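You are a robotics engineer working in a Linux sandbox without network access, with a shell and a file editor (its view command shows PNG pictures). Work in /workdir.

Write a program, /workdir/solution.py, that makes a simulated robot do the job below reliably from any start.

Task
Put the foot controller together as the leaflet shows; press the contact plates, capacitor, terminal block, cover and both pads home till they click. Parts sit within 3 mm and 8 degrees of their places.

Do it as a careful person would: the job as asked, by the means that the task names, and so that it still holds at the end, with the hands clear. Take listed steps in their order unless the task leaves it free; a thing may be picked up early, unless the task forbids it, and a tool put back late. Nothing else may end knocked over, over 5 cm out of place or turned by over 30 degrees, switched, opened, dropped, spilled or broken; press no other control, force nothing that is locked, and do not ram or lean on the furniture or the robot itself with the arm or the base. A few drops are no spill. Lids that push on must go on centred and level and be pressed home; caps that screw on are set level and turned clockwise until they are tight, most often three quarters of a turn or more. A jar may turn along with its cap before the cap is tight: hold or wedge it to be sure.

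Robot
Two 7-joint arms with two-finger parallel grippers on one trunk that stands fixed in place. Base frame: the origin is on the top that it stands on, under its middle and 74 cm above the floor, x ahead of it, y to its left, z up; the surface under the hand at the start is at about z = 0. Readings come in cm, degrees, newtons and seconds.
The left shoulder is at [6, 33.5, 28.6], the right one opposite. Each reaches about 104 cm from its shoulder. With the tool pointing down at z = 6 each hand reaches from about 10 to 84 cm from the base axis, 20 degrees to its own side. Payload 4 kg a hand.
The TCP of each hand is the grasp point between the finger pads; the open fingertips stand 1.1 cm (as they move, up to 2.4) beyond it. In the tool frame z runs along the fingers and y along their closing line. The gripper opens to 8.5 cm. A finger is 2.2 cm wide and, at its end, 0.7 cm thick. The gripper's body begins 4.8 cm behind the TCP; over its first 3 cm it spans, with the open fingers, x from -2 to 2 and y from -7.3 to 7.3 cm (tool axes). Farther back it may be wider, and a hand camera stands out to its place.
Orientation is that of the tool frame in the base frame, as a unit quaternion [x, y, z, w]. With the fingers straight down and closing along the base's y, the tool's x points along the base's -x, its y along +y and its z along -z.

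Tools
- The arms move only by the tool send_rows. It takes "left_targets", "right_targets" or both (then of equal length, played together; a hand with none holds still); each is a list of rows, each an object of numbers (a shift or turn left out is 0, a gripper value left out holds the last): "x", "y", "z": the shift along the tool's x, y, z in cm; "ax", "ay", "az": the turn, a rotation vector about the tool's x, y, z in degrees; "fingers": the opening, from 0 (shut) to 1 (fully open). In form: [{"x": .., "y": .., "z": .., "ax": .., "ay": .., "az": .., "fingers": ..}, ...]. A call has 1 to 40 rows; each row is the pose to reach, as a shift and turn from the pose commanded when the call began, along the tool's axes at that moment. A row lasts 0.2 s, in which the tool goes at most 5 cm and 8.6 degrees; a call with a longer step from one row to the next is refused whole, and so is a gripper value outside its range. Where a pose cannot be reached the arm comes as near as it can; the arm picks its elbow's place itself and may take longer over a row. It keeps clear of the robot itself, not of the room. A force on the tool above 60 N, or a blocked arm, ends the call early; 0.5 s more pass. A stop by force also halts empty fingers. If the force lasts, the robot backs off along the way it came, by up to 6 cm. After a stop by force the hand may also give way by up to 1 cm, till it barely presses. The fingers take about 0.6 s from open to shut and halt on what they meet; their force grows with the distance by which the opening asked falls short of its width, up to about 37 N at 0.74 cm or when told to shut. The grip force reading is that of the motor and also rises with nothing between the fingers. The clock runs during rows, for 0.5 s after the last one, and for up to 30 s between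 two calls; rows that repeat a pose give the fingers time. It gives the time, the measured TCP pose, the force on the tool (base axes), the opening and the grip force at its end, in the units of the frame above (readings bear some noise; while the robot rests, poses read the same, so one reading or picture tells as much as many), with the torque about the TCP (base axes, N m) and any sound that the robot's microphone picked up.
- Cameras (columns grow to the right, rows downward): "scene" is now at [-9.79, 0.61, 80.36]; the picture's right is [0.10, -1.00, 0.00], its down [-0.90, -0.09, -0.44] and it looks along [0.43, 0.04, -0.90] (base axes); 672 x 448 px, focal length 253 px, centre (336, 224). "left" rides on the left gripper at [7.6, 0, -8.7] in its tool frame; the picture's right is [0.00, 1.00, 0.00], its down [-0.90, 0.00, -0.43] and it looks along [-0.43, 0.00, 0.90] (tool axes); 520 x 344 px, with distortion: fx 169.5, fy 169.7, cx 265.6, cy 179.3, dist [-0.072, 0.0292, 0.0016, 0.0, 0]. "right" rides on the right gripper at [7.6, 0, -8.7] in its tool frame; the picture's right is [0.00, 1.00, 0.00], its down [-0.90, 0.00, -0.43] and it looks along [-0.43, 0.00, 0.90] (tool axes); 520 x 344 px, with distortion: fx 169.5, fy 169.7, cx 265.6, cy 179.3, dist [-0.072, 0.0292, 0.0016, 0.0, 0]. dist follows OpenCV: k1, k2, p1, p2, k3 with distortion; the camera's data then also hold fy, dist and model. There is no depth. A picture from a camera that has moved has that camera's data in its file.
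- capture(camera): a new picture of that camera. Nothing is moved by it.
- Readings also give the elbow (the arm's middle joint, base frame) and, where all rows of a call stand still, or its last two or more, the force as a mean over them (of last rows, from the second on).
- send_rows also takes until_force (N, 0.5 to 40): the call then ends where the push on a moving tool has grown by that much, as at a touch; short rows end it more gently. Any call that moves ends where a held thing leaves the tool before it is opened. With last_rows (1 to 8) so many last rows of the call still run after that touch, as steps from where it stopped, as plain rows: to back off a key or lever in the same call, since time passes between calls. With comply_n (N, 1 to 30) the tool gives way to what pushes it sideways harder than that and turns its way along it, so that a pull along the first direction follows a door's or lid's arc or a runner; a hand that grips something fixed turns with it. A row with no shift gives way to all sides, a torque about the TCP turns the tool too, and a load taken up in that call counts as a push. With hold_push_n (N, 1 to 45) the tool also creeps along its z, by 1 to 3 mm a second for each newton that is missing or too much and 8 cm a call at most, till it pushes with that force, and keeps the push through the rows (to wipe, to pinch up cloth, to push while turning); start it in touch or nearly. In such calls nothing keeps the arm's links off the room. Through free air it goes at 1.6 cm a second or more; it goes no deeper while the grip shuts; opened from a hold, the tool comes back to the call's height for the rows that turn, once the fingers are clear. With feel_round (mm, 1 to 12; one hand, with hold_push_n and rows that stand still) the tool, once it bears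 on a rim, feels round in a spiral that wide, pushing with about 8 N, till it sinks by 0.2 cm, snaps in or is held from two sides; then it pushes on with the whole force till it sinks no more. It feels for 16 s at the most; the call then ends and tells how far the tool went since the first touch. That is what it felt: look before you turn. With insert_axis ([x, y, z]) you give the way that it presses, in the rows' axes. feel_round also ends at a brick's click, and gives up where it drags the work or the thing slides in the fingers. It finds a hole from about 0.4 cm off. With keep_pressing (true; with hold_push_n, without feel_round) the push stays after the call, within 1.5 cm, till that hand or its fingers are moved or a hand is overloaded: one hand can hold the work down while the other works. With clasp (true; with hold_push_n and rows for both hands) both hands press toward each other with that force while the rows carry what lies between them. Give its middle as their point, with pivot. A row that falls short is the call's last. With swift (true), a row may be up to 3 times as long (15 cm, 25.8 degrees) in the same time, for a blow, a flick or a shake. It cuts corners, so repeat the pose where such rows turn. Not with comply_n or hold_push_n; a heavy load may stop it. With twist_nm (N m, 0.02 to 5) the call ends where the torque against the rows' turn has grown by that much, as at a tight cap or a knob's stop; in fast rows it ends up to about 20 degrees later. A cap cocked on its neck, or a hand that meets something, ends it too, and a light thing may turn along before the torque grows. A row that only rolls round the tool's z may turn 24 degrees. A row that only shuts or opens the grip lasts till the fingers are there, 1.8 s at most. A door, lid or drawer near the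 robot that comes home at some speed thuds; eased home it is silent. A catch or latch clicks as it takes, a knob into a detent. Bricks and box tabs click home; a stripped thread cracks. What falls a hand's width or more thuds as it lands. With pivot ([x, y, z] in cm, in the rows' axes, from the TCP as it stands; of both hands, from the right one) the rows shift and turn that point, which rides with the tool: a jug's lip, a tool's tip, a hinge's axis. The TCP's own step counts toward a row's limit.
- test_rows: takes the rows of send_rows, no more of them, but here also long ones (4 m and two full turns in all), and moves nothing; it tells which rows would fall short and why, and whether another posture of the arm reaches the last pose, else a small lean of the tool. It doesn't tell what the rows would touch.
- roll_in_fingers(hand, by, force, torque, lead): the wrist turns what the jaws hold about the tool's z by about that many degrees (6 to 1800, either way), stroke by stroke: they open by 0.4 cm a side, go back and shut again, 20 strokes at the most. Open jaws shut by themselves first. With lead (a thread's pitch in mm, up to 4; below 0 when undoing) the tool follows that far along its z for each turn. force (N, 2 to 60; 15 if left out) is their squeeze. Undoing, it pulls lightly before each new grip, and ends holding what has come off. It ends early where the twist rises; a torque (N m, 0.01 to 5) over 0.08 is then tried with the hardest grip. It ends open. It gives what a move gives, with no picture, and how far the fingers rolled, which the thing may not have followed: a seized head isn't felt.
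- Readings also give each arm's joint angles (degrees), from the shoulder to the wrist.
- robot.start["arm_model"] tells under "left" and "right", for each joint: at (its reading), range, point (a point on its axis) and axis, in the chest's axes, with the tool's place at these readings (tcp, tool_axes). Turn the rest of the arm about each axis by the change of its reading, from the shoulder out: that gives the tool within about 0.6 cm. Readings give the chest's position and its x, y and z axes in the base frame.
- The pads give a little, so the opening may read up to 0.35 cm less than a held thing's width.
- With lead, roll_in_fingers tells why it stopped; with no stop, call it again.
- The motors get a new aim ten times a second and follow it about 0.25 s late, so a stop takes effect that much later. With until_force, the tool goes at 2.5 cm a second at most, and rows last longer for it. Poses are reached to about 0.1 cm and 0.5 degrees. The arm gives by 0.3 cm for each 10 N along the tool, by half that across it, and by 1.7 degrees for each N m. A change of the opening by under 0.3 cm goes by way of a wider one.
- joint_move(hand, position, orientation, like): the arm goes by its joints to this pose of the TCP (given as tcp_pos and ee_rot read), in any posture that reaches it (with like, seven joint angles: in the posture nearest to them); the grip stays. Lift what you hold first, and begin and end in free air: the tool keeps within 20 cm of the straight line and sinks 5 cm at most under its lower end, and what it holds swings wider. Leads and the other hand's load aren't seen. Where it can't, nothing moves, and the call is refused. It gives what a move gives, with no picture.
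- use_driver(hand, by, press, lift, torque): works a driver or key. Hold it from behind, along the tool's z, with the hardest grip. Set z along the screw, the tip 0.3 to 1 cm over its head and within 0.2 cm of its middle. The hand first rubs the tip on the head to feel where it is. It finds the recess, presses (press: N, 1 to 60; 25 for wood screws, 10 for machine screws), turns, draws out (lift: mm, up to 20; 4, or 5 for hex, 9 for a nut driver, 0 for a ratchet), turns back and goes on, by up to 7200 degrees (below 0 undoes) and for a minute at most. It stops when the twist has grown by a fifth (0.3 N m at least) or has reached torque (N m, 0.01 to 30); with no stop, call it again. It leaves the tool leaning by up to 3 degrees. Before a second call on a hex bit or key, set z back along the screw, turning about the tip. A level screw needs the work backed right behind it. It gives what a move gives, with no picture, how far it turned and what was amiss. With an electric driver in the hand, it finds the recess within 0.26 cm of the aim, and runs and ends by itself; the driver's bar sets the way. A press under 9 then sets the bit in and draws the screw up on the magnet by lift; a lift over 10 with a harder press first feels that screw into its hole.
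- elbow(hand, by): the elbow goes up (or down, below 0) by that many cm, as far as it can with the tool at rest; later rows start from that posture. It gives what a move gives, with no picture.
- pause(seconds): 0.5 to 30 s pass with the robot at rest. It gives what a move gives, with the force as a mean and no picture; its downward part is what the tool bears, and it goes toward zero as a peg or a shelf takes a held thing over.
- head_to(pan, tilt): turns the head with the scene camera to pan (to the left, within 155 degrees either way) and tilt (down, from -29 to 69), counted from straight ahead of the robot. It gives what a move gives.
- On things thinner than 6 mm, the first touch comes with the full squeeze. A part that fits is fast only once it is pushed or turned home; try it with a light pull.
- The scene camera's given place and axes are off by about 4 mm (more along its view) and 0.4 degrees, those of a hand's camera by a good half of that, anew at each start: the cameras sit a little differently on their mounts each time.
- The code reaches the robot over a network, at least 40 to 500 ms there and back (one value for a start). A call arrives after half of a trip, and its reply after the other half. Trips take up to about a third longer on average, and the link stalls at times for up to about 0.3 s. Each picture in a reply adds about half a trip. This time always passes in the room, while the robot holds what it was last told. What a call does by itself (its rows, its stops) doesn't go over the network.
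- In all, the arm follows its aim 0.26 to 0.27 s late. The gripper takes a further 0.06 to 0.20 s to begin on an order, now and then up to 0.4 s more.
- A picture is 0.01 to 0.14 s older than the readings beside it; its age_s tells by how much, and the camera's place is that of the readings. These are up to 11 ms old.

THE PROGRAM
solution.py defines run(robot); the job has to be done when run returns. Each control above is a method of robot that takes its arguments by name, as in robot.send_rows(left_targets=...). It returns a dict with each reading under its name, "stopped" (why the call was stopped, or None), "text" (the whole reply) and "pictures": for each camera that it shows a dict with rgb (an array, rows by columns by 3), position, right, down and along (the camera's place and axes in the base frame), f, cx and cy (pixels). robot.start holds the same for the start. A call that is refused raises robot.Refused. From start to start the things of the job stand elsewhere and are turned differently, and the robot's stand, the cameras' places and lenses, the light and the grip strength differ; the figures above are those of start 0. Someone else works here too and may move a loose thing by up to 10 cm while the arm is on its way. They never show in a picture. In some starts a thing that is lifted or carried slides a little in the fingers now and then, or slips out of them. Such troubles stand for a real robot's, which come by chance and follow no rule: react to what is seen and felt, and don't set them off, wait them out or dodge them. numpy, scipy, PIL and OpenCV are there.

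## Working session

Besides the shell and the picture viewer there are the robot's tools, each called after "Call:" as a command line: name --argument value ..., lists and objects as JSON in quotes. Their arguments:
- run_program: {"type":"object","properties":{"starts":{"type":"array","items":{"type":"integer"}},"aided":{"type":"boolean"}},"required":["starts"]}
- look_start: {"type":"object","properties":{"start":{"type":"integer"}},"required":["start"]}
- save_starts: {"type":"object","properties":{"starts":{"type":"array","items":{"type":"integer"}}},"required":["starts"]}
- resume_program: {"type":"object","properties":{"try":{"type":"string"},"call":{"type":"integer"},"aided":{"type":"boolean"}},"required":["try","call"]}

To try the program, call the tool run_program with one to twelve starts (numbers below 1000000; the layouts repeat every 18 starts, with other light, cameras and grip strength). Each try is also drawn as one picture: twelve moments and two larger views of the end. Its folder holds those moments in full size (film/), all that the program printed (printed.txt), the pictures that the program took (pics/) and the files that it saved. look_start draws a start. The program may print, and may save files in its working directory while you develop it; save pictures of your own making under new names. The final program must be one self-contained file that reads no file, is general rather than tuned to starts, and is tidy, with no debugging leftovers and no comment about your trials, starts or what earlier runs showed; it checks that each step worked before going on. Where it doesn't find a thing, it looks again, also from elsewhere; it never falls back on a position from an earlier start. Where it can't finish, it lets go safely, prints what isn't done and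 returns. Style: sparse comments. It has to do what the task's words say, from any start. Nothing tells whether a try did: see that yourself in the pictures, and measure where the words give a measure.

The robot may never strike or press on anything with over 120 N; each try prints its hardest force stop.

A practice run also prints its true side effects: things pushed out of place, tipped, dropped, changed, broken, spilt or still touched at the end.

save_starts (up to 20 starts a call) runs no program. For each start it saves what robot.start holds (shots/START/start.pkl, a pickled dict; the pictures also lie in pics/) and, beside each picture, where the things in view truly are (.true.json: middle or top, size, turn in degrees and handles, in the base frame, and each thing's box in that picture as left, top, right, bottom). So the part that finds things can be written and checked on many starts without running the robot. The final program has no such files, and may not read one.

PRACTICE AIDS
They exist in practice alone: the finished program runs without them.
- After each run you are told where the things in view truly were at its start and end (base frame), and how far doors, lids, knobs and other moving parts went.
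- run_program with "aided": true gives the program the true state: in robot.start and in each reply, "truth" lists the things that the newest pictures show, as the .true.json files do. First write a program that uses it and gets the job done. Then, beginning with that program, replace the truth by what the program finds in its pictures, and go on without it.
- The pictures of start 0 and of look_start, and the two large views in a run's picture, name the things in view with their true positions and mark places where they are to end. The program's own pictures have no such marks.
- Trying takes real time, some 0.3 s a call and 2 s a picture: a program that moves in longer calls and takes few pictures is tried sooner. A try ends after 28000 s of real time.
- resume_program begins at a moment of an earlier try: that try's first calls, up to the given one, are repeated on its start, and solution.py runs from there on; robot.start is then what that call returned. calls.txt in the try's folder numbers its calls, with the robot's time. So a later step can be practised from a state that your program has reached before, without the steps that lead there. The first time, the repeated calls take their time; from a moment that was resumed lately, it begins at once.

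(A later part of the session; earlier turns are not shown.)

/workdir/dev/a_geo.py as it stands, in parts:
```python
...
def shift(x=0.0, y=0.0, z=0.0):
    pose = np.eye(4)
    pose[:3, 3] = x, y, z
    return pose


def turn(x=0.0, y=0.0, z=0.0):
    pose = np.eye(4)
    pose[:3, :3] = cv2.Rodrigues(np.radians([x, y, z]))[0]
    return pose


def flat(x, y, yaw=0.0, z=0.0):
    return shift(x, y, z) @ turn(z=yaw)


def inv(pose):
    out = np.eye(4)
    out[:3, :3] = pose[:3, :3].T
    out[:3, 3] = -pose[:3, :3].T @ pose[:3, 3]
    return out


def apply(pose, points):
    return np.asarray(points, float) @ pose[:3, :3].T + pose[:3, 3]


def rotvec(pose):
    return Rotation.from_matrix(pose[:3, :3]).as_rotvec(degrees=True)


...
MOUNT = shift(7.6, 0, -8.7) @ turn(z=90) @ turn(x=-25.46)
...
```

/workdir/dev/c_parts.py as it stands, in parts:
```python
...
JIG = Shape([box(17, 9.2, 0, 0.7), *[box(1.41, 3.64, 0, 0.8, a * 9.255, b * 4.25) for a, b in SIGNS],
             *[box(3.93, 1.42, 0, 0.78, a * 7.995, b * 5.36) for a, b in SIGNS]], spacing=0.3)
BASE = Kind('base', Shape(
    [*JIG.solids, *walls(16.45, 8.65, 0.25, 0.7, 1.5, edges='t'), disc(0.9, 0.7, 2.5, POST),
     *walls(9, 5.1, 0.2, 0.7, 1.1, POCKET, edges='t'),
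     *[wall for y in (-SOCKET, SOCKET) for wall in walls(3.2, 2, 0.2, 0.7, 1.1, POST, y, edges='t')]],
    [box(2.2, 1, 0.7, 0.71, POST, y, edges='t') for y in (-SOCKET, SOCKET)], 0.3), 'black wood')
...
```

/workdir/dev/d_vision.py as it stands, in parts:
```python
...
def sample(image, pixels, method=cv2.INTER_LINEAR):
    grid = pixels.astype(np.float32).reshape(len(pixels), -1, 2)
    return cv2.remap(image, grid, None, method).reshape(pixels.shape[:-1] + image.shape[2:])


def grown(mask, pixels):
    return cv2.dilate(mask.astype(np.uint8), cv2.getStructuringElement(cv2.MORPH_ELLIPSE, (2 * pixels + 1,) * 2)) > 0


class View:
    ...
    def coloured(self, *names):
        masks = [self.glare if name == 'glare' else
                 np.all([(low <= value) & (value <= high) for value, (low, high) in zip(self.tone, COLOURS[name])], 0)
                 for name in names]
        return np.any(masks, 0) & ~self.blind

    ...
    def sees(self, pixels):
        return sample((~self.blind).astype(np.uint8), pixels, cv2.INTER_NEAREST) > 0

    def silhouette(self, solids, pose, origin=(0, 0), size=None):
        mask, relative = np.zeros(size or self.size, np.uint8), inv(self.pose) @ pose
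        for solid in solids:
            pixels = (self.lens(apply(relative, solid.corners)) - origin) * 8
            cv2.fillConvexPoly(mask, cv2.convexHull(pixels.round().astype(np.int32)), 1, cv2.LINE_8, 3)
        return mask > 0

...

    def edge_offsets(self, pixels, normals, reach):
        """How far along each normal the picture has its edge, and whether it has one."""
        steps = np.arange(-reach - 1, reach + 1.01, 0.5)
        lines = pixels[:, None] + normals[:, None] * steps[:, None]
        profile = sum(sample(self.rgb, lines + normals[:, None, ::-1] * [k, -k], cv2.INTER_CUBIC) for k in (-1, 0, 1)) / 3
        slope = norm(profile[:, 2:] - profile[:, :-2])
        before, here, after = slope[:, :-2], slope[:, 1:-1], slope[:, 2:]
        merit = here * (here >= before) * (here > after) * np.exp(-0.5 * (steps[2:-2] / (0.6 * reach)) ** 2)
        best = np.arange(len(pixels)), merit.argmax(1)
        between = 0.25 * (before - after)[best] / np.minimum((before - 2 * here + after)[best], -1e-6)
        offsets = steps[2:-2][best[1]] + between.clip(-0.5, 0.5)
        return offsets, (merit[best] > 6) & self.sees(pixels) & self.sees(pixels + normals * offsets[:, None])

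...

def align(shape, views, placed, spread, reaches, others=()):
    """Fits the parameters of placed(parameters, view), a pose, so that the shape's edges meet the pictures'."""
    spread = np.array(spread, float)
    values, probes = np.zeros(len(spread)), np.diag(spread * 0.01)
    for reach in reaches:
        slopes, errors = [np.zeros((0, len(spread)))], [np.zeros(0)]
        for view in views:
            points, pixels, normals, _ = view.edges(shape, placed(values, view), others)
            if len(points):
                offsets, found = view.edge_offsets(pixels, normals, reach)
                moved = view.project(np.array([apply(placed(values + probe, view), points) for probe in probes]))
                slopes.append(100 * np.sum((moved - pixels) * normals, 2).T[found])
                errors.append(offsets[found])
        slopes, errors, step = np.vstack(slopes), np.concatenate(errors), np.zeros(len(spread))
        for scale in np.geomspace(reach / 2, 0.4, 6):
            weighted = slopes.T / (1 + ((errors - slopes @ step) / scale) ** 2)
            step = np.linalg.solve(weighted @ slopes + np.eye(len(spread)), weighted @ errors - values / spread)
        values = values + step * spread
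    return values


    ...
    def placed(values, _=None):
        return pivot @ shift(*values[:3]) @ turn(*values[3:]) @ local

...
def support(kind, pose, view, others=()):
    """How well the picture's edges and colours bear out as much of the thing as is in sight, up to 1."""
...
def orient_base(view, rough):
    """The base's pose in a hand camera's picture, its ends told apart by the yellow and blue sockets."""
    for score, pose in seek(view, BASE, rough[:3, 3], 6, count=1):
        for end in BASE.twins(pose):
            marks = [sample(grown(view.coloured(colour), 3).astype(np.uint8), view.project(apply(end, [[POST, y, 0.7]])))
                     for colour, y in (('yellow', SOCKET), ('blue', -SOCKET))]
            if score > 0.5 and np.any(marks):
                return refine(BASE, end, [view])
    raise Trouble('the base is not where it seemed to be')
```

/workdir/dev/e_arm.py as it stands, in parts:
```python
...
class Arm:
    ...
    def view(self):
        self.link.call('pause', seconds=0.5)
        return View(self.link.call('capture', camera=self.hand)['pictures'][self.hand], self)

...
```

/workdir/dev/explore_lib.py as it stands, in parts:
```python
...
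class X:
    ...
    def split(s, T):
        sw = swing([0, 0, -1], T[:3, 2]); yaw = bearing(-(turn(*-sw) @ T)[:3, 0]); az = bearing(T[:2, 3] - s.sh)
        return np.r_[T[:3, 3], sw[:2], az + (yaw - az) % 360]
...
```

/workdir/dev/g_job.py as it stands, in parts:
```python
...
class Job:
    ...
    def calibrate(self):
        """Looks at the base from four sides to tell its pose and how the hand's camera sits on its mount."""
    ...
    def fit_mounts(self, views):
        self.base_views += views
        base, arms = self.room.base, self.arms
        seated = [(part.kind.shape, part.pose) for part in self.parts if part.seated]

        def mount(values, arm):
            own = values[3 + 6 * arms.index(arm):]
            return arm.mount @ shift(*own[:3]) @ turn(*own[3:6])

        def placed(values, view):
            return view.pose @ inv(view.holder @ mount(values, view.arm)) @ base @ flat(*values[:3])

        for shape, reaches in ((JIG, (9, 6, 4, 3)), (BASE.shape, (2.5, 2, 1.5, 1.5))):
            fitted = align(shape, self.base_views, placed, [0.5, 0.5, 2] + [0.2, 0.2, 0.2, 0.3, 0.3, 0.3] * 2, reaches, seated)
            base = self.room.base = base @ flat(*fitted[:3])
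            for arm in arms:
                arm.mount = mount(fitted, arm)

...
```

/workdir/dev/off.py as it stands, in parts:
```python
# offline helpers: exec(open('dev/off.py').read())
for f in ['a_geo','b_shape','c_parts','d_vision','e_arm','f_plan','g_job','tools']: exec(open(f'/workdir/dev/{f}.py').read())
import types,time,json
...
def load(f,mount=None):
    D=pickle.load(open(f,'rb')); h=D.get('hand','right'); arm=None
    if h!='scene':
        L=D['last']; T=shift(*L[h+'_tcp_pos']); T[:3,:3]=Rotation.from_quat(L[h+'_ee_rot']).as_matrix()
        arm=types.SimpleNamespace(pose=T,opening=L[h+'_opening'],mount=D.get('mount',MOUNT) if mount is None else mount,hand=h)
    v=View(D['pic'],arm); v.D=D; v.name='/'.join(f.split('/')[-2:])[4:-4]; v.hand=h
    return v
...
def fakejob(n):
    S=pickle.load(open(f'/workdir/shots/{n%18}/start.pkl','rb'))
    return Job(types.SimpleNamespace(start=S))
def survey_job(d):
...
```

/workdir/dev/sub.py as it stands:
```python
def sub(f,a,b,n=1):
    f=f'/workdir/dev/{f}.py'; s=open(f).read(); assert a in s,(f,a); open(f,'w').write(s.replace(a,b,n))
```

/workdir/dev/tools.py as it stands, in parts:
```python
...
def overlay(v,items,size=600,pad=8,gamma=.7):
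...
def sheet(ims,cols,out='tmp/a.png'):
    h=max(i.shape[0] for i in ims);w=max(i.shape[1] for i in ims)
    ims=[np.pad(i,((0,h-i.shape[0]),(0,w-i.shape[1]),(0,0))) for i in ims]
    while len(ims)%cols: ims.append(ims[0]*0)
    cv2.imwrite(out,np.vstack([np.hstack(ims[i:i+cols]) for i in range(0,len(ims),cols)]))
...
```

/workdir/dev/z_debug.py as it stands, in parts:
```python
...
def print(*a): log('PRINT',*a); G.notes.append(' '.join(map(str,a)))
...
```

Call:
run_program --starts '[7,8,9,10,11,12]' --aided true

```text
start 7: the program ran to its end; ended at 572 s after 439 calls; force stops 0; side effects: none; picture: runs/015_start7/film.png
truly, at the start (base frame, cm): porcelain block middle [50.1, 66.8, 1.3], turned -101.0 degrees; carbon rod middle [75.6, 52.4, 1.4], turned -135.0 degrees; carbon rod middle [79.1, 48.9, 1.4], turned -135.0 degrees; porcelain plate middle [42.2, 44.0, 0.4], turned -78.0 degrees; return spring middle [41.1, 16.0, 1.1], turned 80.0 degrees; plunger middle [49.9, 19.6, 1.7], turned 27.0 degrees; contact plate middle [52.8, 56.5, 1.1], turned 180.0 degrees; contact plate middle [58.8, 29.7, 1.1], turned 78.0 degrees; capacitor middle [47.8, 12.0, 1.0], turned -175.0 degrees; terminal block middle [49.2, 1.6, 0.9], turned 12.0 degrees; controller cover middle [40.4, 31.4, 2.0], turned -42.0 degrees; toe pad middle [44.0, 8.2, 0.6], turned 53.0 degrees; heel pad middle [70.5, 34.4, 0.6], turned 79.0 degrees; armature middle [36.6, 1.4, 6.7], turned -135.0 degrees; stud sleeve middle [31.5, -3.7, 4.5], turned -135.0 degrees; oil ring middle [33.2, 9.3, 0.4], turned -135.0 degrees
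truly, at the end (base frame, cm): plunger middle [52.1, 35.9, 3.2], turned 63.0 degrees; controller cover middle [55.4, 39.3, 3.1], turned -135.0 degrees; toe pad middle [52.1, 35.9, 4.7], turned 23.0 degrees; heel pad middle [56.5, 40.3, 4.9], turned -135.0 degrees; motor leaflet middle [31.7, -31.0, 13.3], turned -135.0 degrees; field ring middle [25.7, 14.6, 2.6], turned -135.0 degrees; studded end bell middle [16.9, 6.4, 6.0], turned -135.0 degrees; stud sleeve middle [31.5, -3.7, 4.5], turned -135.0 degrees; stud sleeve middle [27.4, -7.8, 4.5], turned -135.0 degrees; armature middle [36.6, 1.4, 6.7], turned -135.0 degrees; bronze bush middle [24.0, 0.1, 0.9], turned -135.0 degrees; oil ring middle [28.4, 4.5, 0.4], turned -135.0 degrees; bronze bush middle [20.1, -3.8, 0.9], turned -135.0 degrees; oil ring middle [33.2, 9.3, 0.4], turned -135.0 degrees; thrust collar middle [19.4, -12.3, 0.4], turned -135.0 degrees
done 13 cpu 44 | The foot controller is assembled.

start 8: the program ran to its end; ended at 884 s after 643 calls; force stops 0; side effects: none; picture: runs/015_start8/film.png
truly, at the start (base frame, cm): porcelain block middle [24.9, 31.4, 1.3], turned 35.0 degrees; carbon rod middle [31.4, 40.5, 1.4], turned -90.0 degrees; carbon rod middle [36.4, 40.5, 1.4], turned -90.0 degrees; porcelain plate middle [44.0, 44.7, 0.4], turned -90.0 degrees; return spring middle [11.3, 24.4, 1.1], turned 26.0 degrees; plunger middle [33.8, -13.0, 1.7], turned -108.0 degrees; contact plate middle [17.0, 10.6, 1.1], turned 97.0 degrees; contact plate middle [34.6, 32.6, 1.1], turned 20.0 degrees; capacitor middle [25.4, 39.1, 1.0], turned -101.0 degrees; terminal block middle [41.1, 0.6, 0.9], turned -143.0 degrees; controller cover middle [18.8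, -4.5, 2.0], turned 103.0 degrees; toe pad middle [42.4, 6.4, 0.6], turned 34.0 degrees; heel pad middle [49.5, -13.5, 0.6], turned 124.0 degrees; folded blue t-shirt middle [23.6, 58.5, 3.1], turned -89.0 degrees; armature middle [39.9, -23.1, 6.7], turned -90.0 degrees; folded blue t-shirt middle [23.9, 58.9, 1.0], turned -91.0 degrees
truly, at the end (base frame, cm): porcelain block middle [26.5, 20.3, 2.0], turned 90.0 degrees; carbon rod middle [27.8, 20.9, 1.9], turned -90.0 degrees; carbon rod middle [15.3, 17.0, 0.6], turned 0.0 degrees; porcelain plate middle [44.0, 44.7, 0.4], turned -90.0 degrees; return spring middle [11.3, 24.4, 1.1], turned 26.0 degrees; plunger middle [33.8, -13.0, 1.7], turned -108.0 degrees; contact plate middle [17.0, 10.6, 1.1], turned 97.0 degrees; contact plate middle [34.6, 32.6, 1.1], turned 20.0 degrees; capacitor middle [25.4, 39.1, 1.0], turned -101.0 degrees; terminal block middle [41.1, 0.6, 0.9], turned -143.0 degrees; controller cover middle [18.8, -4.5, 2.0], turned 103.0 degrees; toe pad middle [42.4, 6.4, 0.6], turned 34.0 degrees; heel pad middle [49.5, -13.5, 0.6], turned 124.0 degrees; folded blue t-shirt middle [23.6, 58.5, 3.1], turned -89.0 degrees; top end bell middle [24.9, -65.0, 2.5], turned -90.0 degrees; folded blue t-shirt middle [23.9, 58.9, 1.0], turned -91.0 degrees
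done 1 cpu 60 | The carbon rod: it does not sit in its place. | The carbon rod: it does not go in. | The carbon rod: it does not go in. | The carbon rod: it does not go in. | The carbon rod: it does not go in. | The carbon rod: it does not go in. | The carbon rod: it does not go in. | The carbon rod: it does not go in. | Stopped: the carbon rod could not be fitted. Not fitted: carbon rod, carbon rod, contact plate, contact plate, porcelain plate, terminal block, capacitor, spring, plunger, cover, heel pad, toe pad.

start 9: the program ran to its end; ended at 337 s after 218 calls; force stops 0; side effects: none; picture: runs/015_start9/film.png
truly, at the start (base frame, cm): porcelain block middle [15.4, 13.0, 1.3], turned -87.0 degrees; carbon rod middle [31.4, 35.5, 1.4], turned -90.0 degrees; carbon rod middle [36.4, 35.5, 1.4], turned -90.0 degrees; porcelain plate middle [36.3, 22.9, 0.4], turned 134.0 degrees; return spring middle [19.7, 37.5, 1.1], turned 104.0 degrees; plunger middle [35.9, 4.3, 1.7], turned -26.0 degrees; contact plate middle [16.3, 20.4, 1.1], turned -100.0 degrees; contact plate middle [23.9, 27.2, 1.1], turned 24.0 degrees; capacitor middle [45.3, -12.4, 1.0], turned 72.0 degrees; terminal block middle [18.1, 3.9, 0.9], turned -104.0 degrees; controller cover middle [18.4, -11.3, 2.0], turned 45.0 degrees; toe pad middle [39.0, 11.5, 0.6], turned -104.0 degrees; heel pad middle [40.0, -19.2, 0.6], turned -106.0 degrees; controller leaflet middle [59.6, 2.6, 13.3], turned -92.0 degrees; controller base middle [26.4, 12.0, 1.3], turned -90.0 degrees; armature middle [39.9, -28.1, 6.7], turned -90.0 degrees
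truly, at the end (base frame, cm): porcelain block middle [25.9, 15.0, 2.5], turned -96.0 degrees; carbon rod middle [31.4, 35.5, 1.4], turned -90.0 degrees; carbon rod middle [36.4, 35.5, 1.4], turned -90.0 degrees; porcelain plate middle [36.3, 22.9, 0.4], turned 134.0 degrees; return spring middle [19.7, 37.5, 1.1], turned 104.0 degrees; plunger middle [35.9, 4.3, 1.7], turned -26.0 degrees; contact plate middle [16.3, 20.4, 1.1], turned -100.0 degrees; contact plate middle [23.9, 27.2, 1.1], turned 24.0 degrees; capacitor middle [45.3, -12.4, 1.0], turned 72.0 degrees; terminal block middle [18.1, 3.9, 0.9], turned -104.0 degrees; controller cover middle [18.4, -11.3, 2.0], turned 45.0 degrees; toe pad middle [39.0, 11.5, 0.6], turned -104.0 degrees; heel pad middle [40.0, -19.2, 0.6], turned -106.0 degrees; folded blue t-shirt middle [23.6, 53.5, 3.1], turned -89.0 degrees; folded blue t-shirt middle [23.9, 53.9, 1.0], turned -91.0 degrees; top end bell middle [24.9, -70.0, 2.5], turned -90.0 degrees
done 0 cpu 89 | The porcelain block: it slipped out. | The porcelain block: it is nowhere to be seen. | Stopped: the porcelain block could not be fitted. Not fitted: porcelain block, carbon rod, carbon rod, contact plate, contact plate, porcelain plate, terminal block, capacitor, spring, plunger, cover, heel pad, toe pad.

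start 10: the program ran to its end; ended at 616 s after 429 calls; force stops 0; side effects: none; picture: runs/015_start10/film.png
truly, at the start (base frame, cm): porcelain block middle [10.6, 20.9, 1.3], turned 138.0 degrees; carbon rod middle [31.4, 35.5, 1.4], turned -90.0 degrees; carbon rod middle [36.4, 35.5, 1.4], turned -90.0 degrees; porcelain plate middle [10.3, 9.7, 0.4], turned -62.0 degrees; return spring middle [13.5, 29.2, 1.1], turned 83.0 degrees; plunger middle [38.4, 7.4, 1.7], turned -156.0 degrees; contact plate middle [44.6, 34.8, 1.1], turned -3.0 degrees; contact plate middle [24.5, 27.4, 1.1], turned 34.0 degrees; capacitor middle [41.6, 23.0, 1.0], turned -118.0 degrees; terminal block middle [17.1, 12.0, 0.9], turned 164.0 degrees; controller cover middle [21.9, -8.3, 2.0], turned 166.0 degrees; toe pad middle [35.3, -5.5, 0.6], turned 56.0 degrees; heel pad middle [41.4, -14.4, 0.6], turned 32.0 degrees; controller leaflet middle [59.0, 14.5, 13.3], turned -93.0 degrees; controller base middle [26.4, 12.0, 1.3], turned -90.0 degrees; folded blue t-shirt middle [23.6, 53.5, 3.1], turned -89.0 degrees
truly, at the end (base frame, cm): porcelain block middle [26.4, 15.2, 2.0], turned -90.0 degrees; carbon rod middle [25.1, 15.3, 1.9], turned -90.0 degrees; carbon rod middle [27.8, 15.3, 1.9], turned -90.0 degrees; porcelain plate middle [26.5, 15.3, 2.9], turned -90.0 degrees; plunger middle [26.4, 7.2, 3.2], turned -122.0 degrees; contact plate middle [26.4, 11.8, 2.4], turned -90.0 degrees; contact plate middle [26.4, 18.6, 2.4], turned 90.0 degrees; capacitor middle [29.3, 7.3, 1.7], turned 89.0 degrees; terminal block middle [23.5, 7.2, 1.6], turned 90.0 degrees; controller cover middle [26.4, 12.0, 3.1], turned -90.0 degrees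; toe pad middle [26.4, 7.2, 4.7], turned 133.0 degrees; heel pad middle [26.4, 13.5, 4.9], turned -90.0 degrees; folded blue t-shirt middle [23.6, 53.5, 3.1], turned -89.0 degrees; folded blue t-shirt middle [23.9, 53.9, 1.0], turned -91.0 degrees; top end bell middle [24.9, -70.0, 2.5], turned -90.0 degrees; red sock middle [27.1, 76.2, 0.7], its own corners (two of the hem, then the upper outer ends) [[13.8, 88.8, 1.5], [22.6, 69.3, 0.3], [44.6, 67.9, 0.8], [44.6, 75.4, 1.3]], the middle of its top edge [25.3, 78.4, 0.5], 100% lying open
done 13 cpu 53 | The carbon rod: it slipped out. | The foot controller is assembled.

start 11: the program ran to its end; ended at 524 s after 405 calls; force stops 0; side effects: none; picture: runs/015_start11/film.png
truly, at the start (base frame, cm): porcelain block middle [53.1, 61.9, 1.3], turned 135.0 degrees; carbon rod middle [75.3, 52.0, 1.4], turned -136.0 degrees; carbon rod middle [79.1, 48.9, 1.4], turned -135.0 degrees; porcelain plate middle [45.9, 47.6, 0.4], turned 72.0 degrees; return spring middle [65.7, 49.7, 1.1], turned 105.0 degrees; plunger middle [62.5, 26.3, 1.7], turned -152.0 degrees; contact plate middle [61.0, 68.1, 1.1], turned 138.0 degrees; contact plate middle [68.4, 37.0, 1.1], turned 82.0 degrees; capacitor middle [59.6, 51.3, 1.0], turned -142.0 degrees; terminal block middle [91.3, 40.0, 0.9], turned -10.0 degrees; controller cover middle [39.6, 29.0, 2.0], turned -26.0 degrees; toe pad middle [29.3, 22.6, 0.6], turned 77.0 degrees; heel pad middle [50.5, 17.0, 0.6], turned 5.0 degrees; armature middle [36.6, 1.4, 6.7], turned -135.0 degrees; stud sleeve middle [31.5, -3.7, 4.5], turned -135.0 degrees; stud sleeve middle [27.4, -7.8, 4.5], turned -135.0 degrees
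truly, at the end (base frame, cm): plunger middle [52.0, 35.9, 3.2], turned -96.0 degrees; controller cover middle [55.4, 39.3, 3.1], turned -135.0 degrees; toe pad middle [52.0, 35.9, 4.7], turned -61.0 degrees; heel pad middle [56.5, 40.4, 4.9], turned 45.0 degrees; motor leaflet middle [31.7, -31.0, 13.3], turned -135.0 degrees; field ring middle [25.7, 14.6, 2.6], turned -135.0 degrees; studded end bell middle [16.9, 6.4, 6.0], turned -135.0 degrees; stud sleeve middle [31.5, -3.7, 4.5], turned -135.0 degrees; armature middle [36.6, 1.4, 6.7], turned -135.0 degrees; stud sleeve middle [27.4, -7.8, 4.5], turned -135.0 degrees; bronze bush middle [24.0, 0.1, 0.9], turned -135.0 degrees; oil ring middle [28.4, 4.5, 0.4], turned -135.0 degrees; bronze bush middle [20.1, -3.8, 0.9], turned -135.0 degrees; oil ring middle [33.2, 9.3, 0.4], turned -135.0 degrees; thrust collar middle [19.4, -12.3, 0.4], turned -135.0 degrees
done 13 cpu 43 | The foot controller is assembled.

start 12: the program ran to its end; ended at 300 s after 232 calls; force stops 1, the hardest at 60 N; side effects: none; picture: runs/015_start12/film.png
truly, at the start (base frame, cm): porcelain block middle [23.9, 33.6, 1.3], turned -48.0 degrees; carbon rod middle [31.4, 40.5, 1.4], turned -90.0 degrees; carbon rod middle [36.4, 40.5, 1.4], turned -90.0 degrees; porcelain plate middle [39.2, 23.7, 0.4], turned -173.0 degrees; return spring middle [15.3, 3.8, 1.1], turned -98.0 degrees; plunger middle [36.7, -6.7, 1.7], turned -80.0 degrees; contact plate middle [41.4, 32.3, 1.1], turned 120.0 degrees; contact plate middle [48.3, 16.4, 1.1], turned -117.0 degrees; capacitor middle [9.7, 21.6, 1.0], turned 111.0 degrees; terminal block middle [25.6, 2.6, 0.9], turned -16.0 degrees; controller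 cover middle [16.9, -7.8, 2.0], turned 13.0 degrees; toe pad middle [41.5, 7.3, 0.6], turned -59.0 degrees; heel pad middle [44.7, -13.9, 0.6], turned -17.0 degrees; folded blue t-shirt middle [23.6, 58.5, 3.1], turned -89.0 degrees; folded blue t-shirt middle [23.9, 58.9, 1.0], turned -91.0 degrees; armature middle [39.9, -23.1, 6.7], turned -90.0 degrees
truly, at the end (base frame, cm): porcelain block middle [26.3, 20.1, 2.0], turned 90.0 degrees; carbon rod middle [30.1, 46.0, 0.6], turned -73.0 degrees; carbon rod middle [36.4, 40.5, 1.4], turned -90.0 degrees; porcelain plate middle [39.2, 23.7, 0.4], turned -173.0 degrees; return spring middle [15.3, 3.8, 1.1], turned -98.0 degrees; plunger middle [36.7, -6.7, 1.7], turned -80.0 degrees; contact plate middle [41.4, 32.3, 1.1], turned 120.0 degrees; contact plate middle [48.3, 16.4, 1.1], turned -117.0 degrees; capacitor middle [9.7, 21.6, 1.0], turned 111.0 degrees; terminal block middle [25.6, 2.6, 0.9], turned -16.0 degrees; controller cover middle [16.9, -7.8, 2.0], turned 13.0 degrees; toe pad middle [41.5, 7.3, 0.6], turned -59.0 degrees; heel pad middle [44.7, -13.9, 0.6], turned -17.0 degrees; folded blue t-shirt middle [23.5, 58.4, 3.1], turned -89.0 degrees; top end bell middle [24.9, -65.0, 2.5], turned -90.0 degrees; folded blue t-shirt middle [23.8, 59.0, 1.0], turned -91.0 degrees
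done 1 cpu 47 | The carbon rod: the fingers missed it. | The carbon rod: the fingers missed it. | The carbon rod: the fingers met something. | The carbon rod: the fingers met something. | The carbon rod: the fingers met something. | The carbon rod: the fingers missed it. | The carbon rod: the fingers met something. | The carbon rod: the fingers met something. | Stopped: the carbon rod could not be fitted. Not fitted: carbon rod, carbon rod, contact plate, contact plate, porcelain plate, terminal block, capacitor, spring, plunger, cover, heel pad, toe pad.
```

```bash
cd /workdir; sed -n 4,50p runs/015_start8/log.txt | cut -c1-170; echo; sed -n 4,12p runs/015_start9/log.txt | cut -c1-170; echo; sed -n 9,40p runs/015_start12/log.txt | cut -c1-220; grep -B4 -A8 "slipped" runs/015_start10/log.txt | cut -c1-170
```

```text
[61 96s] close_look porcelain block True v13 b[-14.38  -1.56   1.27] lean 0 ERR [-0.07 -0.02 -0.03] yaw 0.0 ttilt 0
[62 96s] choose right cost 1.5 w 4.5 fit True lean 8
[66 103s] probe False [0.08 0.04 0.02]
[68 106s] pick 
[71 110s] carry v15 b[-3.22 -0.01  3.13] lean 0 ERR [-0.02 -0.08 -0.37] yaw -0.2 ttilt 5 open 4.48 F 29.3
[75 115s] probe True [0.01 0.06 0.58]
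[113 169s] fit_mounts [26.39 17.   -0.  ] -89.99 [ 8.13  0.24 -8.59] [-1.98 -0.72  0.1 ] [ 7.67 -0.   -8.42] [-0.11 -0.07  0.25]
[118 176s] close_look carbon rod True v23 b[-23.99   5.02   1.4 ] lean 0 ERR [0.   0.49 0.  ] yaw -0.5 ttilt 9
[119 176s] choose left cost 8.1 w 5.6 fit True lean 0
[123 185s] probe False [ 0.11 -0.01  0.07]
[126 189s] pick 
[129 193s] carry v25 b[-3.4   1.32  4.8 ] lean 0 ERR [-0.09  0.   -0.1 ] yaw -0.2 ttilt 13 open 5.61 F 29.6
[133 199s] probe True [-0.07 -0.01  1.28]
[143 208s] inspect TROUBLE it does not sit in its place
[143 208s] PRINT The carbon rod: it does not sit in its place.
[146 212s] let_go b[-3.2   1.29  1.9 ] lean 
[156 232s] close_look carbon rod False v28 b[-3.2   1.29  1.9 ] lean 0 ERR [-0.02  0.   -0.  ] yaw 0.0 ttilt 11
[187 276s] take_stock []
[193 300s] close_look carbon rod True v35 b[-23.97   9.87   1.4 ] lean 0 ERR [-0.15  0.47  0.  ] yaw -0.4 ttilt 9
[194 300s] choose left cost 7.3 w 5.6 fit True lean 0
[198 310s] probe False [0.07 0.23 0.15]
[200 313s] pick 
[203 317s] carry v37 b[-3.19  1.48  4.82] lean 0 ERR [-0.13 -0.01  0.02] yaw 0.2 ttilt 9 open 5.6 F 29.6
[205 320s] probe True [ 0.03 -0.05  2.17]
[207 322s] probe True [0.   0.03 2.19]
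[210 326s] probe True [0.07 0.05 2.17]
[214 330s] probe True [0.03 0.04 2.16]
[218 335s] probe True [-0.09 -0.05  2.19]
[222 339s] probe True [ 0.06 -0.13  2.17]
[224 342s] probe True [0.   0.07 2.16]
[226 345s] probe True [-0.02  0.01  2.15]
[228 347s] probe True [0.1  0.03 2.19]
[231 351s] probe True [-0.01  0.    2.16]
[234 354s] probe True [ 0.05 -0.02  2.15]
[238 359s] probe True [-0.06  0.    2.15]
[238 359s] insert TROUBLE it does not go in
[238 359s] PRINT The carbon rod: it does not go in.
[243 365s] carry v38 b[-0.01 10.94  1.98] lean 0 ERR [-0.07  0.01 -0.52] yaw 0.3 ttilt 9 open 5.6 F 29.9
[244 368s] probe True [-0.07 -0.02  0.5 ]
[246 371s] let_go b[-0.  11.   0.6] lean 0 E
[256 391s] close_look carbon rod True v39 b[ 0.01 11.06  0.6 ] lean 0 ERR [-0.05 -0.01 -0.  ] yaw 0.6 ttilt 11
[257 391s] choose right cost 0.8 w 5.6 fit True lean 0
[261 398s] probe False [-0.2  -0.23 -0.14]
[264 402s] pick 
[267 405s] carry v41 b[-3.1   1.21  4.82] lean 0 ERR [ 0.   -0.    0.02] yaw -0.1 ttilt 18 open 5.6 F 29.7
[270 409s] probe True [-0.03  0.    2.15]
[272 412s] probe True [0.04 0.05 2.15]

[56 88s] close_look porcelain block True v13 b[ -1.03 -11.04   1.27] lean 0 ERR [-0.03  0.02 -0.03] yaw 0.2 ttilt 0
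[57 88s] choose right cost 0.4 w 4.5 fit True lean 0
[62 94s] probe False [-0.07 -0.02  0.12]
[64 97s] pick 
[65 100s]   STOP stopped in row 6 (right hand): the held thing left the tool; the commanded pose is now the measured one ['carry']
[65 100s] carry TROUBLE it slipped out
[65 100s] PRINT The porcelain block: it slipped out.
[68 104s] let_go b[-3.16  0.02  1.28] lean 
[72 107s] close_look porcelain block False v15 b[-3.16  0.02  1.28] lean 0 ERR [ 0.52  0.16 -1.23] yaw 6.2 ttilt 8

[71 106s] probe True [-0.11  0.08  1.32]
[75 110s] probe True [-0.08  0.05  1.25]
[79 114s] probe True [-0.09 -0.04  0.99]
[118 164s] fit_mounts [26.38 17.01  0.  ] -89.93 [ 7.36  0.04 -8.51] [0.12 0.25 0.12] [ 7.42 -0.17 -8.56] [-0.21  0.2   0.12]
[122 169s] close_look carbon rod True v23 b[-23.49   5.06   1.4 ] lean 0 ERR [ 0.01  0.   -0.  ] yaw 0.1 ttilt 9
[123 169s] choose left cost 7.7 w 5.6 fit True lean 24
[129 180s] probe False [0.13 0.06 0.25]
[130 182s] pick TROUBLE the fingers missed it
[130 182s] PRINT The carbon rod: the fingers missed it.
[133 186s] let_go b[-23.49   5.07   1.4 ] le
[143 200s] close_look carbon rod True v26 b[-26.01   4.82   0.6 ] lean 0 ERR [-0.23 -0.07 -0.7 ] yaw -5.2 ttilt 19
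[144 200s] choose left cost 8.0 w 5.6 fit True lean 24
[148 206s] probe False [0.01 0.05 0.14]
[149 207s] pick TROUBLE the fingers missed it
[149 207s] PRINT The carbon rod: the fingers missed it.
[152 212s] let_go b[-26.06   4.82   0.6 ] le
[156 215s] close_look carbon rod True v28 b[-26.74   4.73   0.6 ] lean 0 ERR [-0.13 -0.05 -0.5 ] yaw -4.1 ttilt 34
[157 215s] choose left cost 8.1 w 5.6 fit True lean 16
[161 221s] probe True [ 0.   -0.02  0.45]
[161 221s] pick TROUBLE the fingers met something
[161 221s] PRINT The carbon rod: the fingers met something.
[164 225s] let_go b[-26.74   4.72   0.6 ] le
[168 228s] close_look carbon rod True v30 b[-26.72   4.73   0.6 ] lean 0 ERR [-0.13 -0.07 -0.5 ] yaw -3.9 ttilt 34
[169 228s] choose left cost 8.1 w 5.6 fit True lean 16
[173 234s] probe True [ 0.04 -0.01  0.44]
[173 234s] pick TROUBLE the fingers met something
[173 234s] PRINT The carbon rod: the fingers met something.
[177 239s] let_go b[-26.73   4.73   0.6 ] le
[181 242s] close_look carbon rod True v32 b[-26.71   4.72   0.6 ] lean 0 ERR [-0.14 -0.08 -0.5 ] yaw -3.8 ttilt 34
[182 242s] choose left cost 8.1 w 5.6 fit True lean 16
[186 248s] probe True [-0.17  0.02  0.44]
[186 248s] pick TROUBLE the fingers met something
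[111 168s] close_look carbon rod True v23 b[-23.89  10.16   1.4 ] lean 0 ERR [0.17 0.39 0.  ] yaw 0.3 ttilt 9
[112 168s] choose left cost 6.6 w 5.6 fit True lean 0
[116 177s] probe False [-0.08 -0.08  0.01]
[118 180s]   STOP stopped in row 3 (left hand): the held thing left the tool; the commanded pose is now the measured one ['pick']
[118 180s] pick TROUBLE it slipped out
[118 180s] PRINT The carbon rod: it slipped out.
[121 185s] let_go b[-23.94  10.08   0.6 ] le
[125 190s] close_look carbon rod True v25 b[-24.28   9.95   1.4 ] lean 0 ERR [0.15 0.48 0.  ] yaw 0.4 ttilt 11
[126 190s] choose left cost 6.5 w 5.6 fit True lean 0
[130 199s] probe False [ 0.08 -0.06 -0.02]
[132 202s] pick 
[135 206s] carry v27 b[-3.16  1.43  4.8 ] lean 0 ERR [ 0.13 -0.04 -0.  ] yaw 0.9 ttilt 23 open 5.61 F 31.6
[138 210s] probe True [-0.04 -0.    1.33]
[152 225s] close_look carbon rod True v30 b[-23.93   5.12   1.4 ] lean 0 ERR [0.13 0.43 0.  ] yaw 0.4 ttilt 9
```

```bash
cd /workdir && grep -h fit_mounts runs/015_*/log.txt runs/012_*/log.txt| cut -c1-170; grep -h -B3 -A2 "STOP" runs/015_start12/log.txt | cut -c1-250; sed -n 4,9p runs/015_start12/log.txt | cut -c1-170; cat > tmp/t12.py <<'EOF'
exec(open('dev/off.py').read())
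ims=[]
for d in ('015_start8','015_start10'):
    fs=sorted(glob.glob(f'runs/{d}/v*rod*calibrate.pkl'))
    M=pickle.load(open(glob.glob(f'runs/{d}/v023*')[0],'rb'))['mount']
    for f in fs[:5]:
        v=load(f,M); ims.append(overlay(v,[(JIG,v.D['base'])],380))
sheet(ims,5)
EOF
python3 tmp/t12.py
```

```text
[24 36s] fit_mounts [26.57 11.79 -0.  ] -89.16 [ 7.6  0.  -8.7] [0. 0. 0.] [ 7.69  0.06 -8.76] [-0.73  0.43 -0.81]
[52 66s] fit_mounts [26.4  11.99 -0.  ] -89.99 [ 7.6  0.  -8.7] [0. 0. 0.] [ 7.39  0.07 -8.3 ] [-0.37  0.06  0.04]
[107 163s] fit_mounts [26.4 12.  -0. ] -90.02 [ 7.75 -0.22 -8.57] [-0.66  0.45  0.13] [ 7.38  0.06 -8.3 ] [-0.34  0.06  0.05]
[24 37s] fit_mounts [55.43 39.3  -0.  ] -135.04 [ 7.72 -0.27 -8.42] [-0.02  0.    0.33] [ 7.6  0.  -8.7] [0. 0. 0.]
[48 62s] fit_mounts [55.43 39.31 -0.  ] -135.01 [ 7.74 -0.23 -8.42] [-0.09 -0.08  0.25] [ 7.6  0.  -8.7] [0. 0. 0.]
[24 34s] fit_mounts [26.38 17.    0.  ] -89.91 [ 7.6  0.  -8.7] [0. 0. 0.] [ 7.39 -0.18 -8.55] [-0.13  0.23  0.15]
[49 58s] fit_mounts [26.38 17.    0.  ] -89.90 [ 7.6  0.  -8.7] [0. 0. 0.] [ 7.42 -0.17 -8.56] [-0.22  0.21  0.11]
[118 164s] fit_mounts [26.38 17.01  0.  ] -89.93 [ 7.36  0.04 -8.51] [0.12 0.25 0.12] [ 7.42 -0.17 -8.56] [-0.21  0.2   0.12]
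[27 41s] fit_mounts [55.44 39.28  0.  ] -135.23 [ 7.68  0.01 -8.49] [-0.01 -0.11  0.36] [ 7.6  0.  -8.7] [0. 0. 0.]
[54 70s] fit_mounts [55.44 39.29  0.  ] -134.99 [ 7.69  0.03 -8.49] [-0.07 -0.11  0.1 ] [ 7.6  0.  -8.7] [0. 0. 0.]
[24 38s] fit_mounts [26.39 17.01 -0.  ] -90.29 [ 7.6  0.  -8.7] [0. 0. 0.] [ 7.65  0.   -8.42] [-0.04 -0.19  0.53]
[54 72s] fit_mounts [26.39 17.01 -0.  ] -90.01 [ 7.6  0.  -8.7] [0. 0. 0.] [ 7.66 -0.   -8.43] [-0.08 -0.08  0.26]
[113 169s] fit_mounts [26.39 17.   -0.  ] -89.99 [ 8.13  0.24 -8.59] [-1.98 -0.72  0.1 ] [ 7.67 -0.   -8.42] [-0.11 -0.07  0.25]
[24 36s] fit_mounts [26.41 11.99 -0.  ] -89.81 [ 7.6  0.  -8.7] [0. 0. 0.] [ 7.49 -0.01 -8.86] [-0.05  0.25 -0.23]
[50 64s] fit_mounts [26.41 12.   -0.  ] -89.96 [ 7.6  0.  -8.7] [0. 0. 0.] [ 7.52 -0.02 -8.87] [-0.16  0.24 -0.09]
[122 190s] fit_mounts [26.4  12.01 -0.  ] -89.98 [ 7.49  0.05 -8.97] [-0.09 -0.21  0.02] [ 7.51 -0.02 -8.87] [-0.13  0.24 -0.08]
[24 38s] fit_mounts [26.4 12.  -0. ] -89.93 [ 7.6  0.  -8.7] [0. 0. 0.] [ 7.64  0.02 -8.91] [-0.25  0.3   0.21]
[50 68s] fit_mounts [26.4  12.01 -0.  ] -89.94 [ 7.6  0.  -8.7] [0. 0. 0.] [ 7.66  0.02 -8.92] [-0.3   0.31  0.2 ]
[142 211s] fit_mounts [26.4  12.01 -0.  ] -89.95 [ 7.62  0.36 -9.08] [ 0.17  0.19 -0.06] [ 7.66  0.02 -8.92] [-0.3   0.31  0.21]
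[24 36s] fit_mounts [26.4 12.  -0. ] -89.95 [ 7.6  0.  -8.7] [0. 0. 0.] [ 7.63 -0.11 -8.4 ] [ 0.15  0.05 -0.  ]
[48 62s] fit_mounts [26.4 12.  -0. ] -89.94 [ 7.6  0.  -8.7] [0. 0. 0.] [ 7.63 -0.08 -8.41] [ 0.16 -0.01 -0.06]
[104 149s] fit_mounts [26.4  12.01 -0.  ] -89.96 [ 7.6   0.12 -8.59] [-0.   -0.22 -0.  ] [ 7.62 -0.08 -8.4 ] [ 0.16 -0.02 -0.06]
[24 39s] fit_mounts [55.44 39.28 -0.  ] -134.93 [ 7.53  0.27 -8.58] [-0.03  0.27 -0.16] [ 7.6  0.  -8.7] [0. 0. 0.]
[48 68s] fit_mounts [55.45 39.29 -0.  ] -135.00 [ 7.58  0.26 -8.59] [-0.22  0.28 -0.08] [ 7.6  0.  -8.7] [0. 0. 0.]
[24 42s] fit_mounts [55.44 39.29  0.  ] -134.85 [ 7.61  0.13 -8.67] [-0.15  0.28 -0.09] [ 7.6  0.  -8.7] [0. 0. 0.]
[48 72s] fit_mounts [55.45 39.3   0.  ] -135.05 [ 7.64  0.15 -8.69] [-0.24  0.17  0.05] [ 7.6  0.  -8.7] [0. 0. 0.]
[24 37s] fit_mounts [55.44 39.31 -0.  ] -135.12 [ 7.77 -0.04 -8.66] [-0.22  0.23 -0.24] [ 7.6  0.  -8.7] [0. 0. 0.]
[49 63s] fit_mounts [55.44 39.31 -0.  ] -135.00 [ 7.78 -0.02 -8.67] [-0.26  0.21 -0.38] [ 7.6  0.  -8.7] [0. 0. 0.]
[24 43s] fit_mounts [26.39 12.    0.  ] -90.07 [ 7.6  0.  -8.7] [0. 0. 0.] [ 7.63 -0.13 -8.77] [-0.05 -0.13  0.31]
[48 76s] fit_mounts [26.39 12.    0.  ] -89.95 [ 7.6  0.  -8.7] [0. 0. 0.] [ 7.65 -0.12 -8.79] [-0.1  -0.13  0.16]
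[108 185s] fit_mounts [26.4  12.01  0.  ] -89.96 [ 7.54  0.   -8.34] [0.42 0.39 0.01] [ 7.65 -0.11 -8.79] [-0.1  -0.15  0.16]
[194 255s] choose left cost 8.1 w 5.6 fit True lean 16
[198 261s] probe False [-0.09 -0.15  0.06]
[199 263s]   EXTRA {'stops so far': '1, the hardest at 60 N'}
[199 263s]   STOP stopped in row 1 (left hand): the force on the tool passed its limit at 60 N (the readings are from after the stop); the commanded pose is now the measured one ['pick']
[199 263s] pick TROUBLE the fingers missed it
[199 263s] PRINT The carbon rod: the fingers missed it.
[56 82s] close_look porcelain block True v13 b[-16.66  -2.48   1.27] lean 0 ERR [-0.03  0.05 -0.03] yaw -0.2 ttilt 0
[57 82s] choose right cost 1.7 w 4.5 fit True lean 0
[62 92s] probe False [-0.06  0.07 -0.06]
[65 97s] pick 
[69 104s] carry v15 b[-3.03  0.05  4.  ] lean 0 ERR [0.02 0.03 0.  ] yaw 0.0 ttilt 0 open 4.47 F 38.5
[71 106s] probe True [-0.11  0.08  1.32]
```

View /workdir/tmp/a.png

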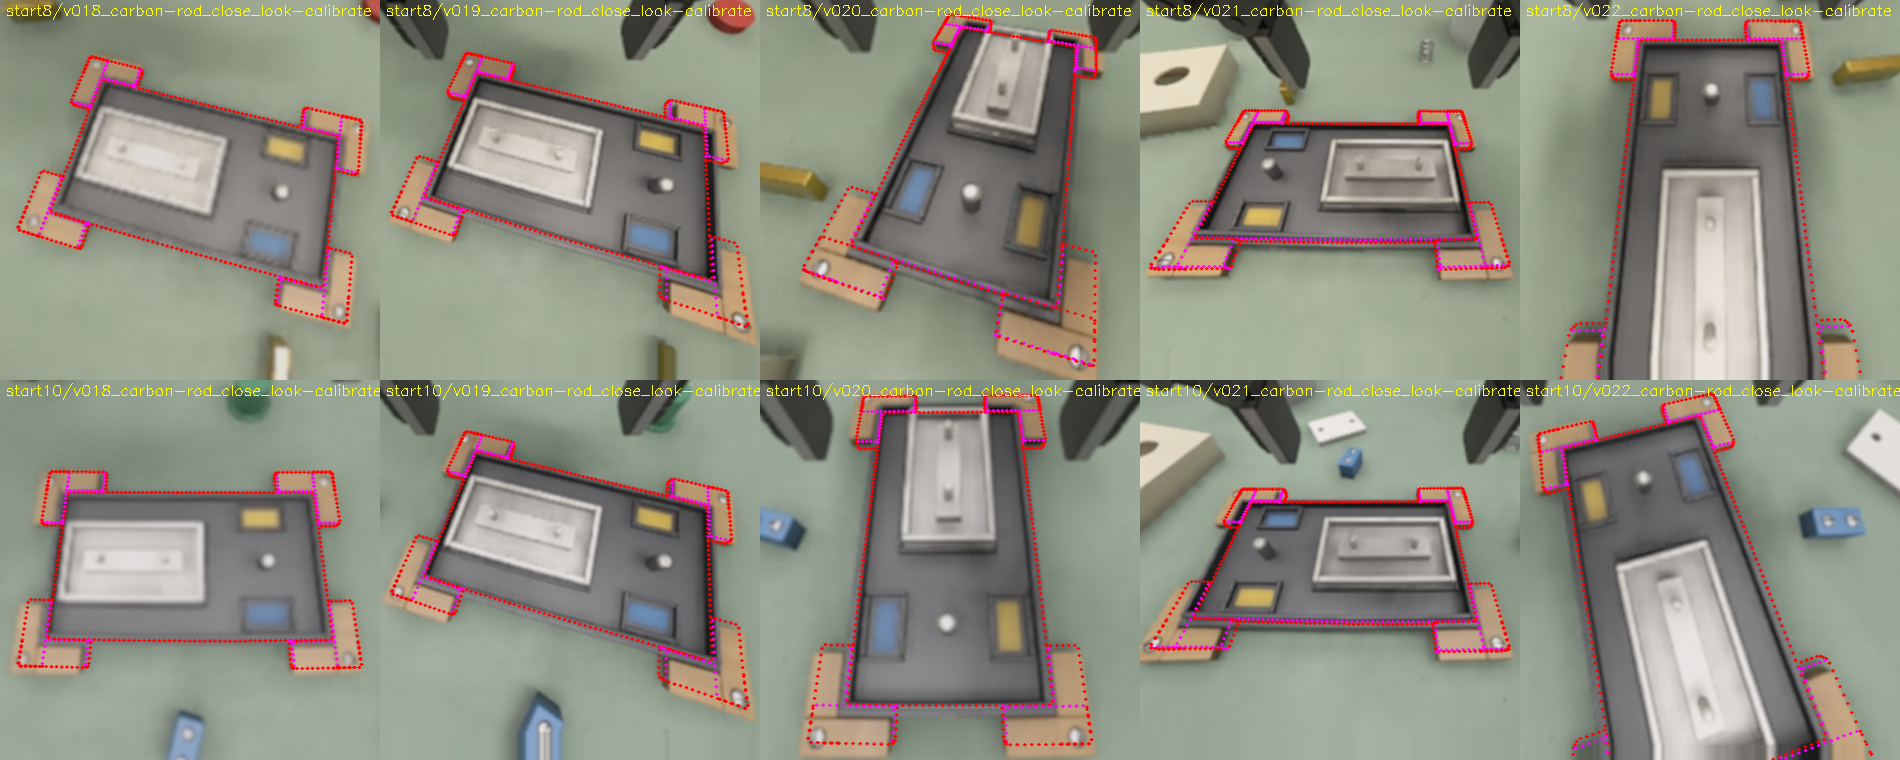

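```bash
cd /workdir && python3 - <<'EOF'
exec(open('dev/sub.py').read())
sub('d_vision','''    def edge_offsets(self, pixels, normals, reach):
        """How far along each normal the picture has its edge, and whether it has one."""''','''    def edge_offsets(self, image, pixels, normals, reach):
        """How far along each normal the image has its edge, and whether it has one."""''')
sub('d_vision',"sum(sample(self.rgb, lines","sum(sample(image, lines")
sub('d_vision','''def align(shape, views, placed, spread, reaches, others=()):
    """Fits the parameters of placed(parameters, view), a pose, so that the shape's edges meet the pictures'."""''','''def align(shape, views, placed, spread, reaches, others=(), rough=False):
    """Fits the parameters of placed(parameters, view), a pose, so that the shape's edges meet the pictures'.
    A rough fit heeds only the outline against the mat."""''')
sub('d_vision','''                offsets, found = view.edge_offsets(pixels, normals, reach)
''','''                image = cv2.blur(np.dstack([view.mat * np.float32(50)] * 3), (3, 3)) if rough else view.rgb
                offsets, found = view.edge_offsets(image, pixels, normals, reach)
                if rough:
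                    found &= lookup(grown(~view.silhouette(shape.solids, placed(values, view)), 2), pixels)
''')
sub('d_vision','''def grown(mask''','''def lookup(mask, pixels):
    return sample(mask.astype(np.uint8), pixels, cv2.INTER_NEAREST) > 0


def grown(mask''')
sub('d_vision',"return sample((~self.blind).astype(np.uint8), pixels, cv2.INTER_NEAREST) > 0","return lookup(~self.blind, pixels)")
sub('d_vision',"sample(grown(view.coloured(colour), 3).astype(np.uint8), view","lookup(grown(view.coloured(colour), 3), view")
sub('g_job','''        for shape, reaches in ((JIG, (9, 6, 4, 3)), (BASE.shape, (2.5, 2, 1.5, 1.5))):
            fitted = align(shape, self.base_views, placed, [0.5, 0.5, 2] + [0.2, 0.2, 0.2, 0.3, 0.3, 0.3] * 2, reaches, seated)
''','''        spread = [0.5, 0.5, 2] + [0.2, 0.2, 0.2, 0.3, 0.3, 0.3] * 2
        for rough, reaches in ((True, (14, 8, 4)), (False, (2.5, 2, 2, 1.5, 1.5))):
            fitted = align(BASE.shape, self.base_views, placed, spread, reaches, seated, rough)
''')
EOF
cat > tmp/t13.py <<'EOF'
exec(open('dev/off.py').read())
rng=np.random.default_rng(0)
for d in sorted(glob.glob('runs/015*')+glob.glob('runs/012*[126]')):
    n=int(d.split('start')[1]); fs=sorted(glob.glob(d+'/v*calibrate.pkl')); B=pickle.load(open(sorted(glob.glob(d+'/v*pkl'))[-1],'rb'))['base']
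    for grp in (fs[:5],fs[5:10]):
        if not grp: continue
        vs=[load(f) for f in grp]; out=[]; t0=time.time()
        for trial in range(4):
            job=fakejob(n); arm=[a for a in job.arms if a.hand==vs[0].hand][0]
            for v in vs: v.arm=arm
            s=trial>0
            arm.mount=MOUNT@shift(*rng.normal(0,.3,3)*s)@turn(*rng.normal(0,.3,3)*s); job.room.base=B@flat(*rng.normal(0,[.3,.3,1])*s)
            if grp[0]!=fs[0]: job.parts[0].seated=True; job.parts[0].pose=B@job.parts[0].place
            job.fit_mounts(vs)
            c=apply(arm.mount,[0,-3,14]) # where a typical seen point lands
            out.append(np.r_[c,(inv(B)@job.room.base)[:2,3],np.mean([support(BASE,job.room.base,v) for v in vs])])
        out=np.array(out); print(d[5:],vs[0].hand,arm.mount[:3,3],rotvec(inv(MOUNT)@arm.mount),'ptp',np.ptp(out,axis=0)[:3],out[0,3:],round((time.time()-t0)/4,1))
EOF
python3 tmp/t13.py
```

```text
012_start1 right [ 7.636  0.013 -8.912] [-0.229  0.324  0.183] ptp [0.002 0.001 0.001] [ 0.006 -0.001  0.64 ] 0.5
012_start1 left [ 7.596  0.357 -9.076] [ 0.228  0.202 -0.047] ptp [0.007 0.003 0.002] [-0.006  0.005  0.663] 0.6
012_start2 right [ 7.614 -0.109 -8.393] [0.18  0.043 0.03 ] ptp [0.005 0.003 0.004] [ 0.015 -0.     0.656] 0.5
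012_start2 left [ 7.581  0.143 -8.577] [ 0.048 -0.315  0.141] ptp [0.002 0.002 0.002] [-0.014 -0.003  0.642] 0.6
012_start6 right [ 7.599 -0.153 -8.772] [ 0.026 -0.044  0.218] ptp [0.005 0.003 0.001] [ 0.009 -0.     0.646] 0.5
012_start6 left [ 7.52   0.018 -8.331] [0.435 0.317 0.105] ptp [0.    0.006 0.001] [-0.01   0.004  0.653] 0.6
015_start10 right [ 7.349  0.078 -8.297] [-0.223  0.022  0.045] ptp [0.001 0.002 0.001] [ 0.012 -0.     0.632] 0.5
015_start10 left [ 7.11  -0.138 -8.059] [ 0.293 -0.34   0.308] ptp [0.001 0.002 0.001] [-0.013  0.005  0.628] 0.6
015_start11 left [ 7.503 -0.314 -8.39 ] [0.446 0.117 0.361] ptp [0.004 0.005 0.002] [ 0.011 -0.005  0.655] 0.5
015_start12 right [ 7.386 -0.183 -8.549] [-0.11   0.233  0.147] ptp [0.    0.001 0.001] [ 0.011 -0.002  0.651] 0.5
015_start12 left [ 7.314  0.056 -8.493] [0.19  0.097 0.387] ptp [0.    0.001 0.001] [-0.005  0.019  0.656] 0.5
015_start7 left [ 7.613  0.007 -8.471] [ 0.135 -0.059  0.17 ] ptp [0.007 0.003 0.007] [0.021 0.016 0.673] 0.5
015_start8 right [ 7.648 -0.004 -8.416] [-0.029 -0.169  0.54 ] ptp [0.008 0.003 0.002] [-0.006  0.001  0.653] 0.5
015_start8 left [ 7.075  0.051 -8.367] [0.196 0.11  0.137] ptp [0.001 0.001 0.   ] [0.006 0.015 0.627] 0.5
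015_start9 right [ 7.441 -0.033 -8.862] [ 0.074  0.349 -0.375] ptp [0.002 0.002 0.001] [0.012 0.008 0.632] 0.5
015_start9 left [ 7.437  0.069 -8.957] [ 0.029 -0.311  0.186] ptp [0.004 0.002 0.003] [-0.019 -0.01   0.635] 0.6
```

```bash
cd /workdir && cat > tmp/t14.py <<'EOF'
exec(open('dev/off.py').read())
ims=[]
for d in ('015_start12','015_start7'):
    job,allv,vs=survey_job('runs/'+d)
    for v in vs[:2]+vs[-2:]: ims.append(cv2.resize(v.rgb[:250,:,::-1].clip(0,255).astype(np.uint8),None,fx=.9,fy=.9)[::-1,::-1])
sheet(ims,4)
EOF
python3 tmp/t14.py
```

```text
(no output)
```

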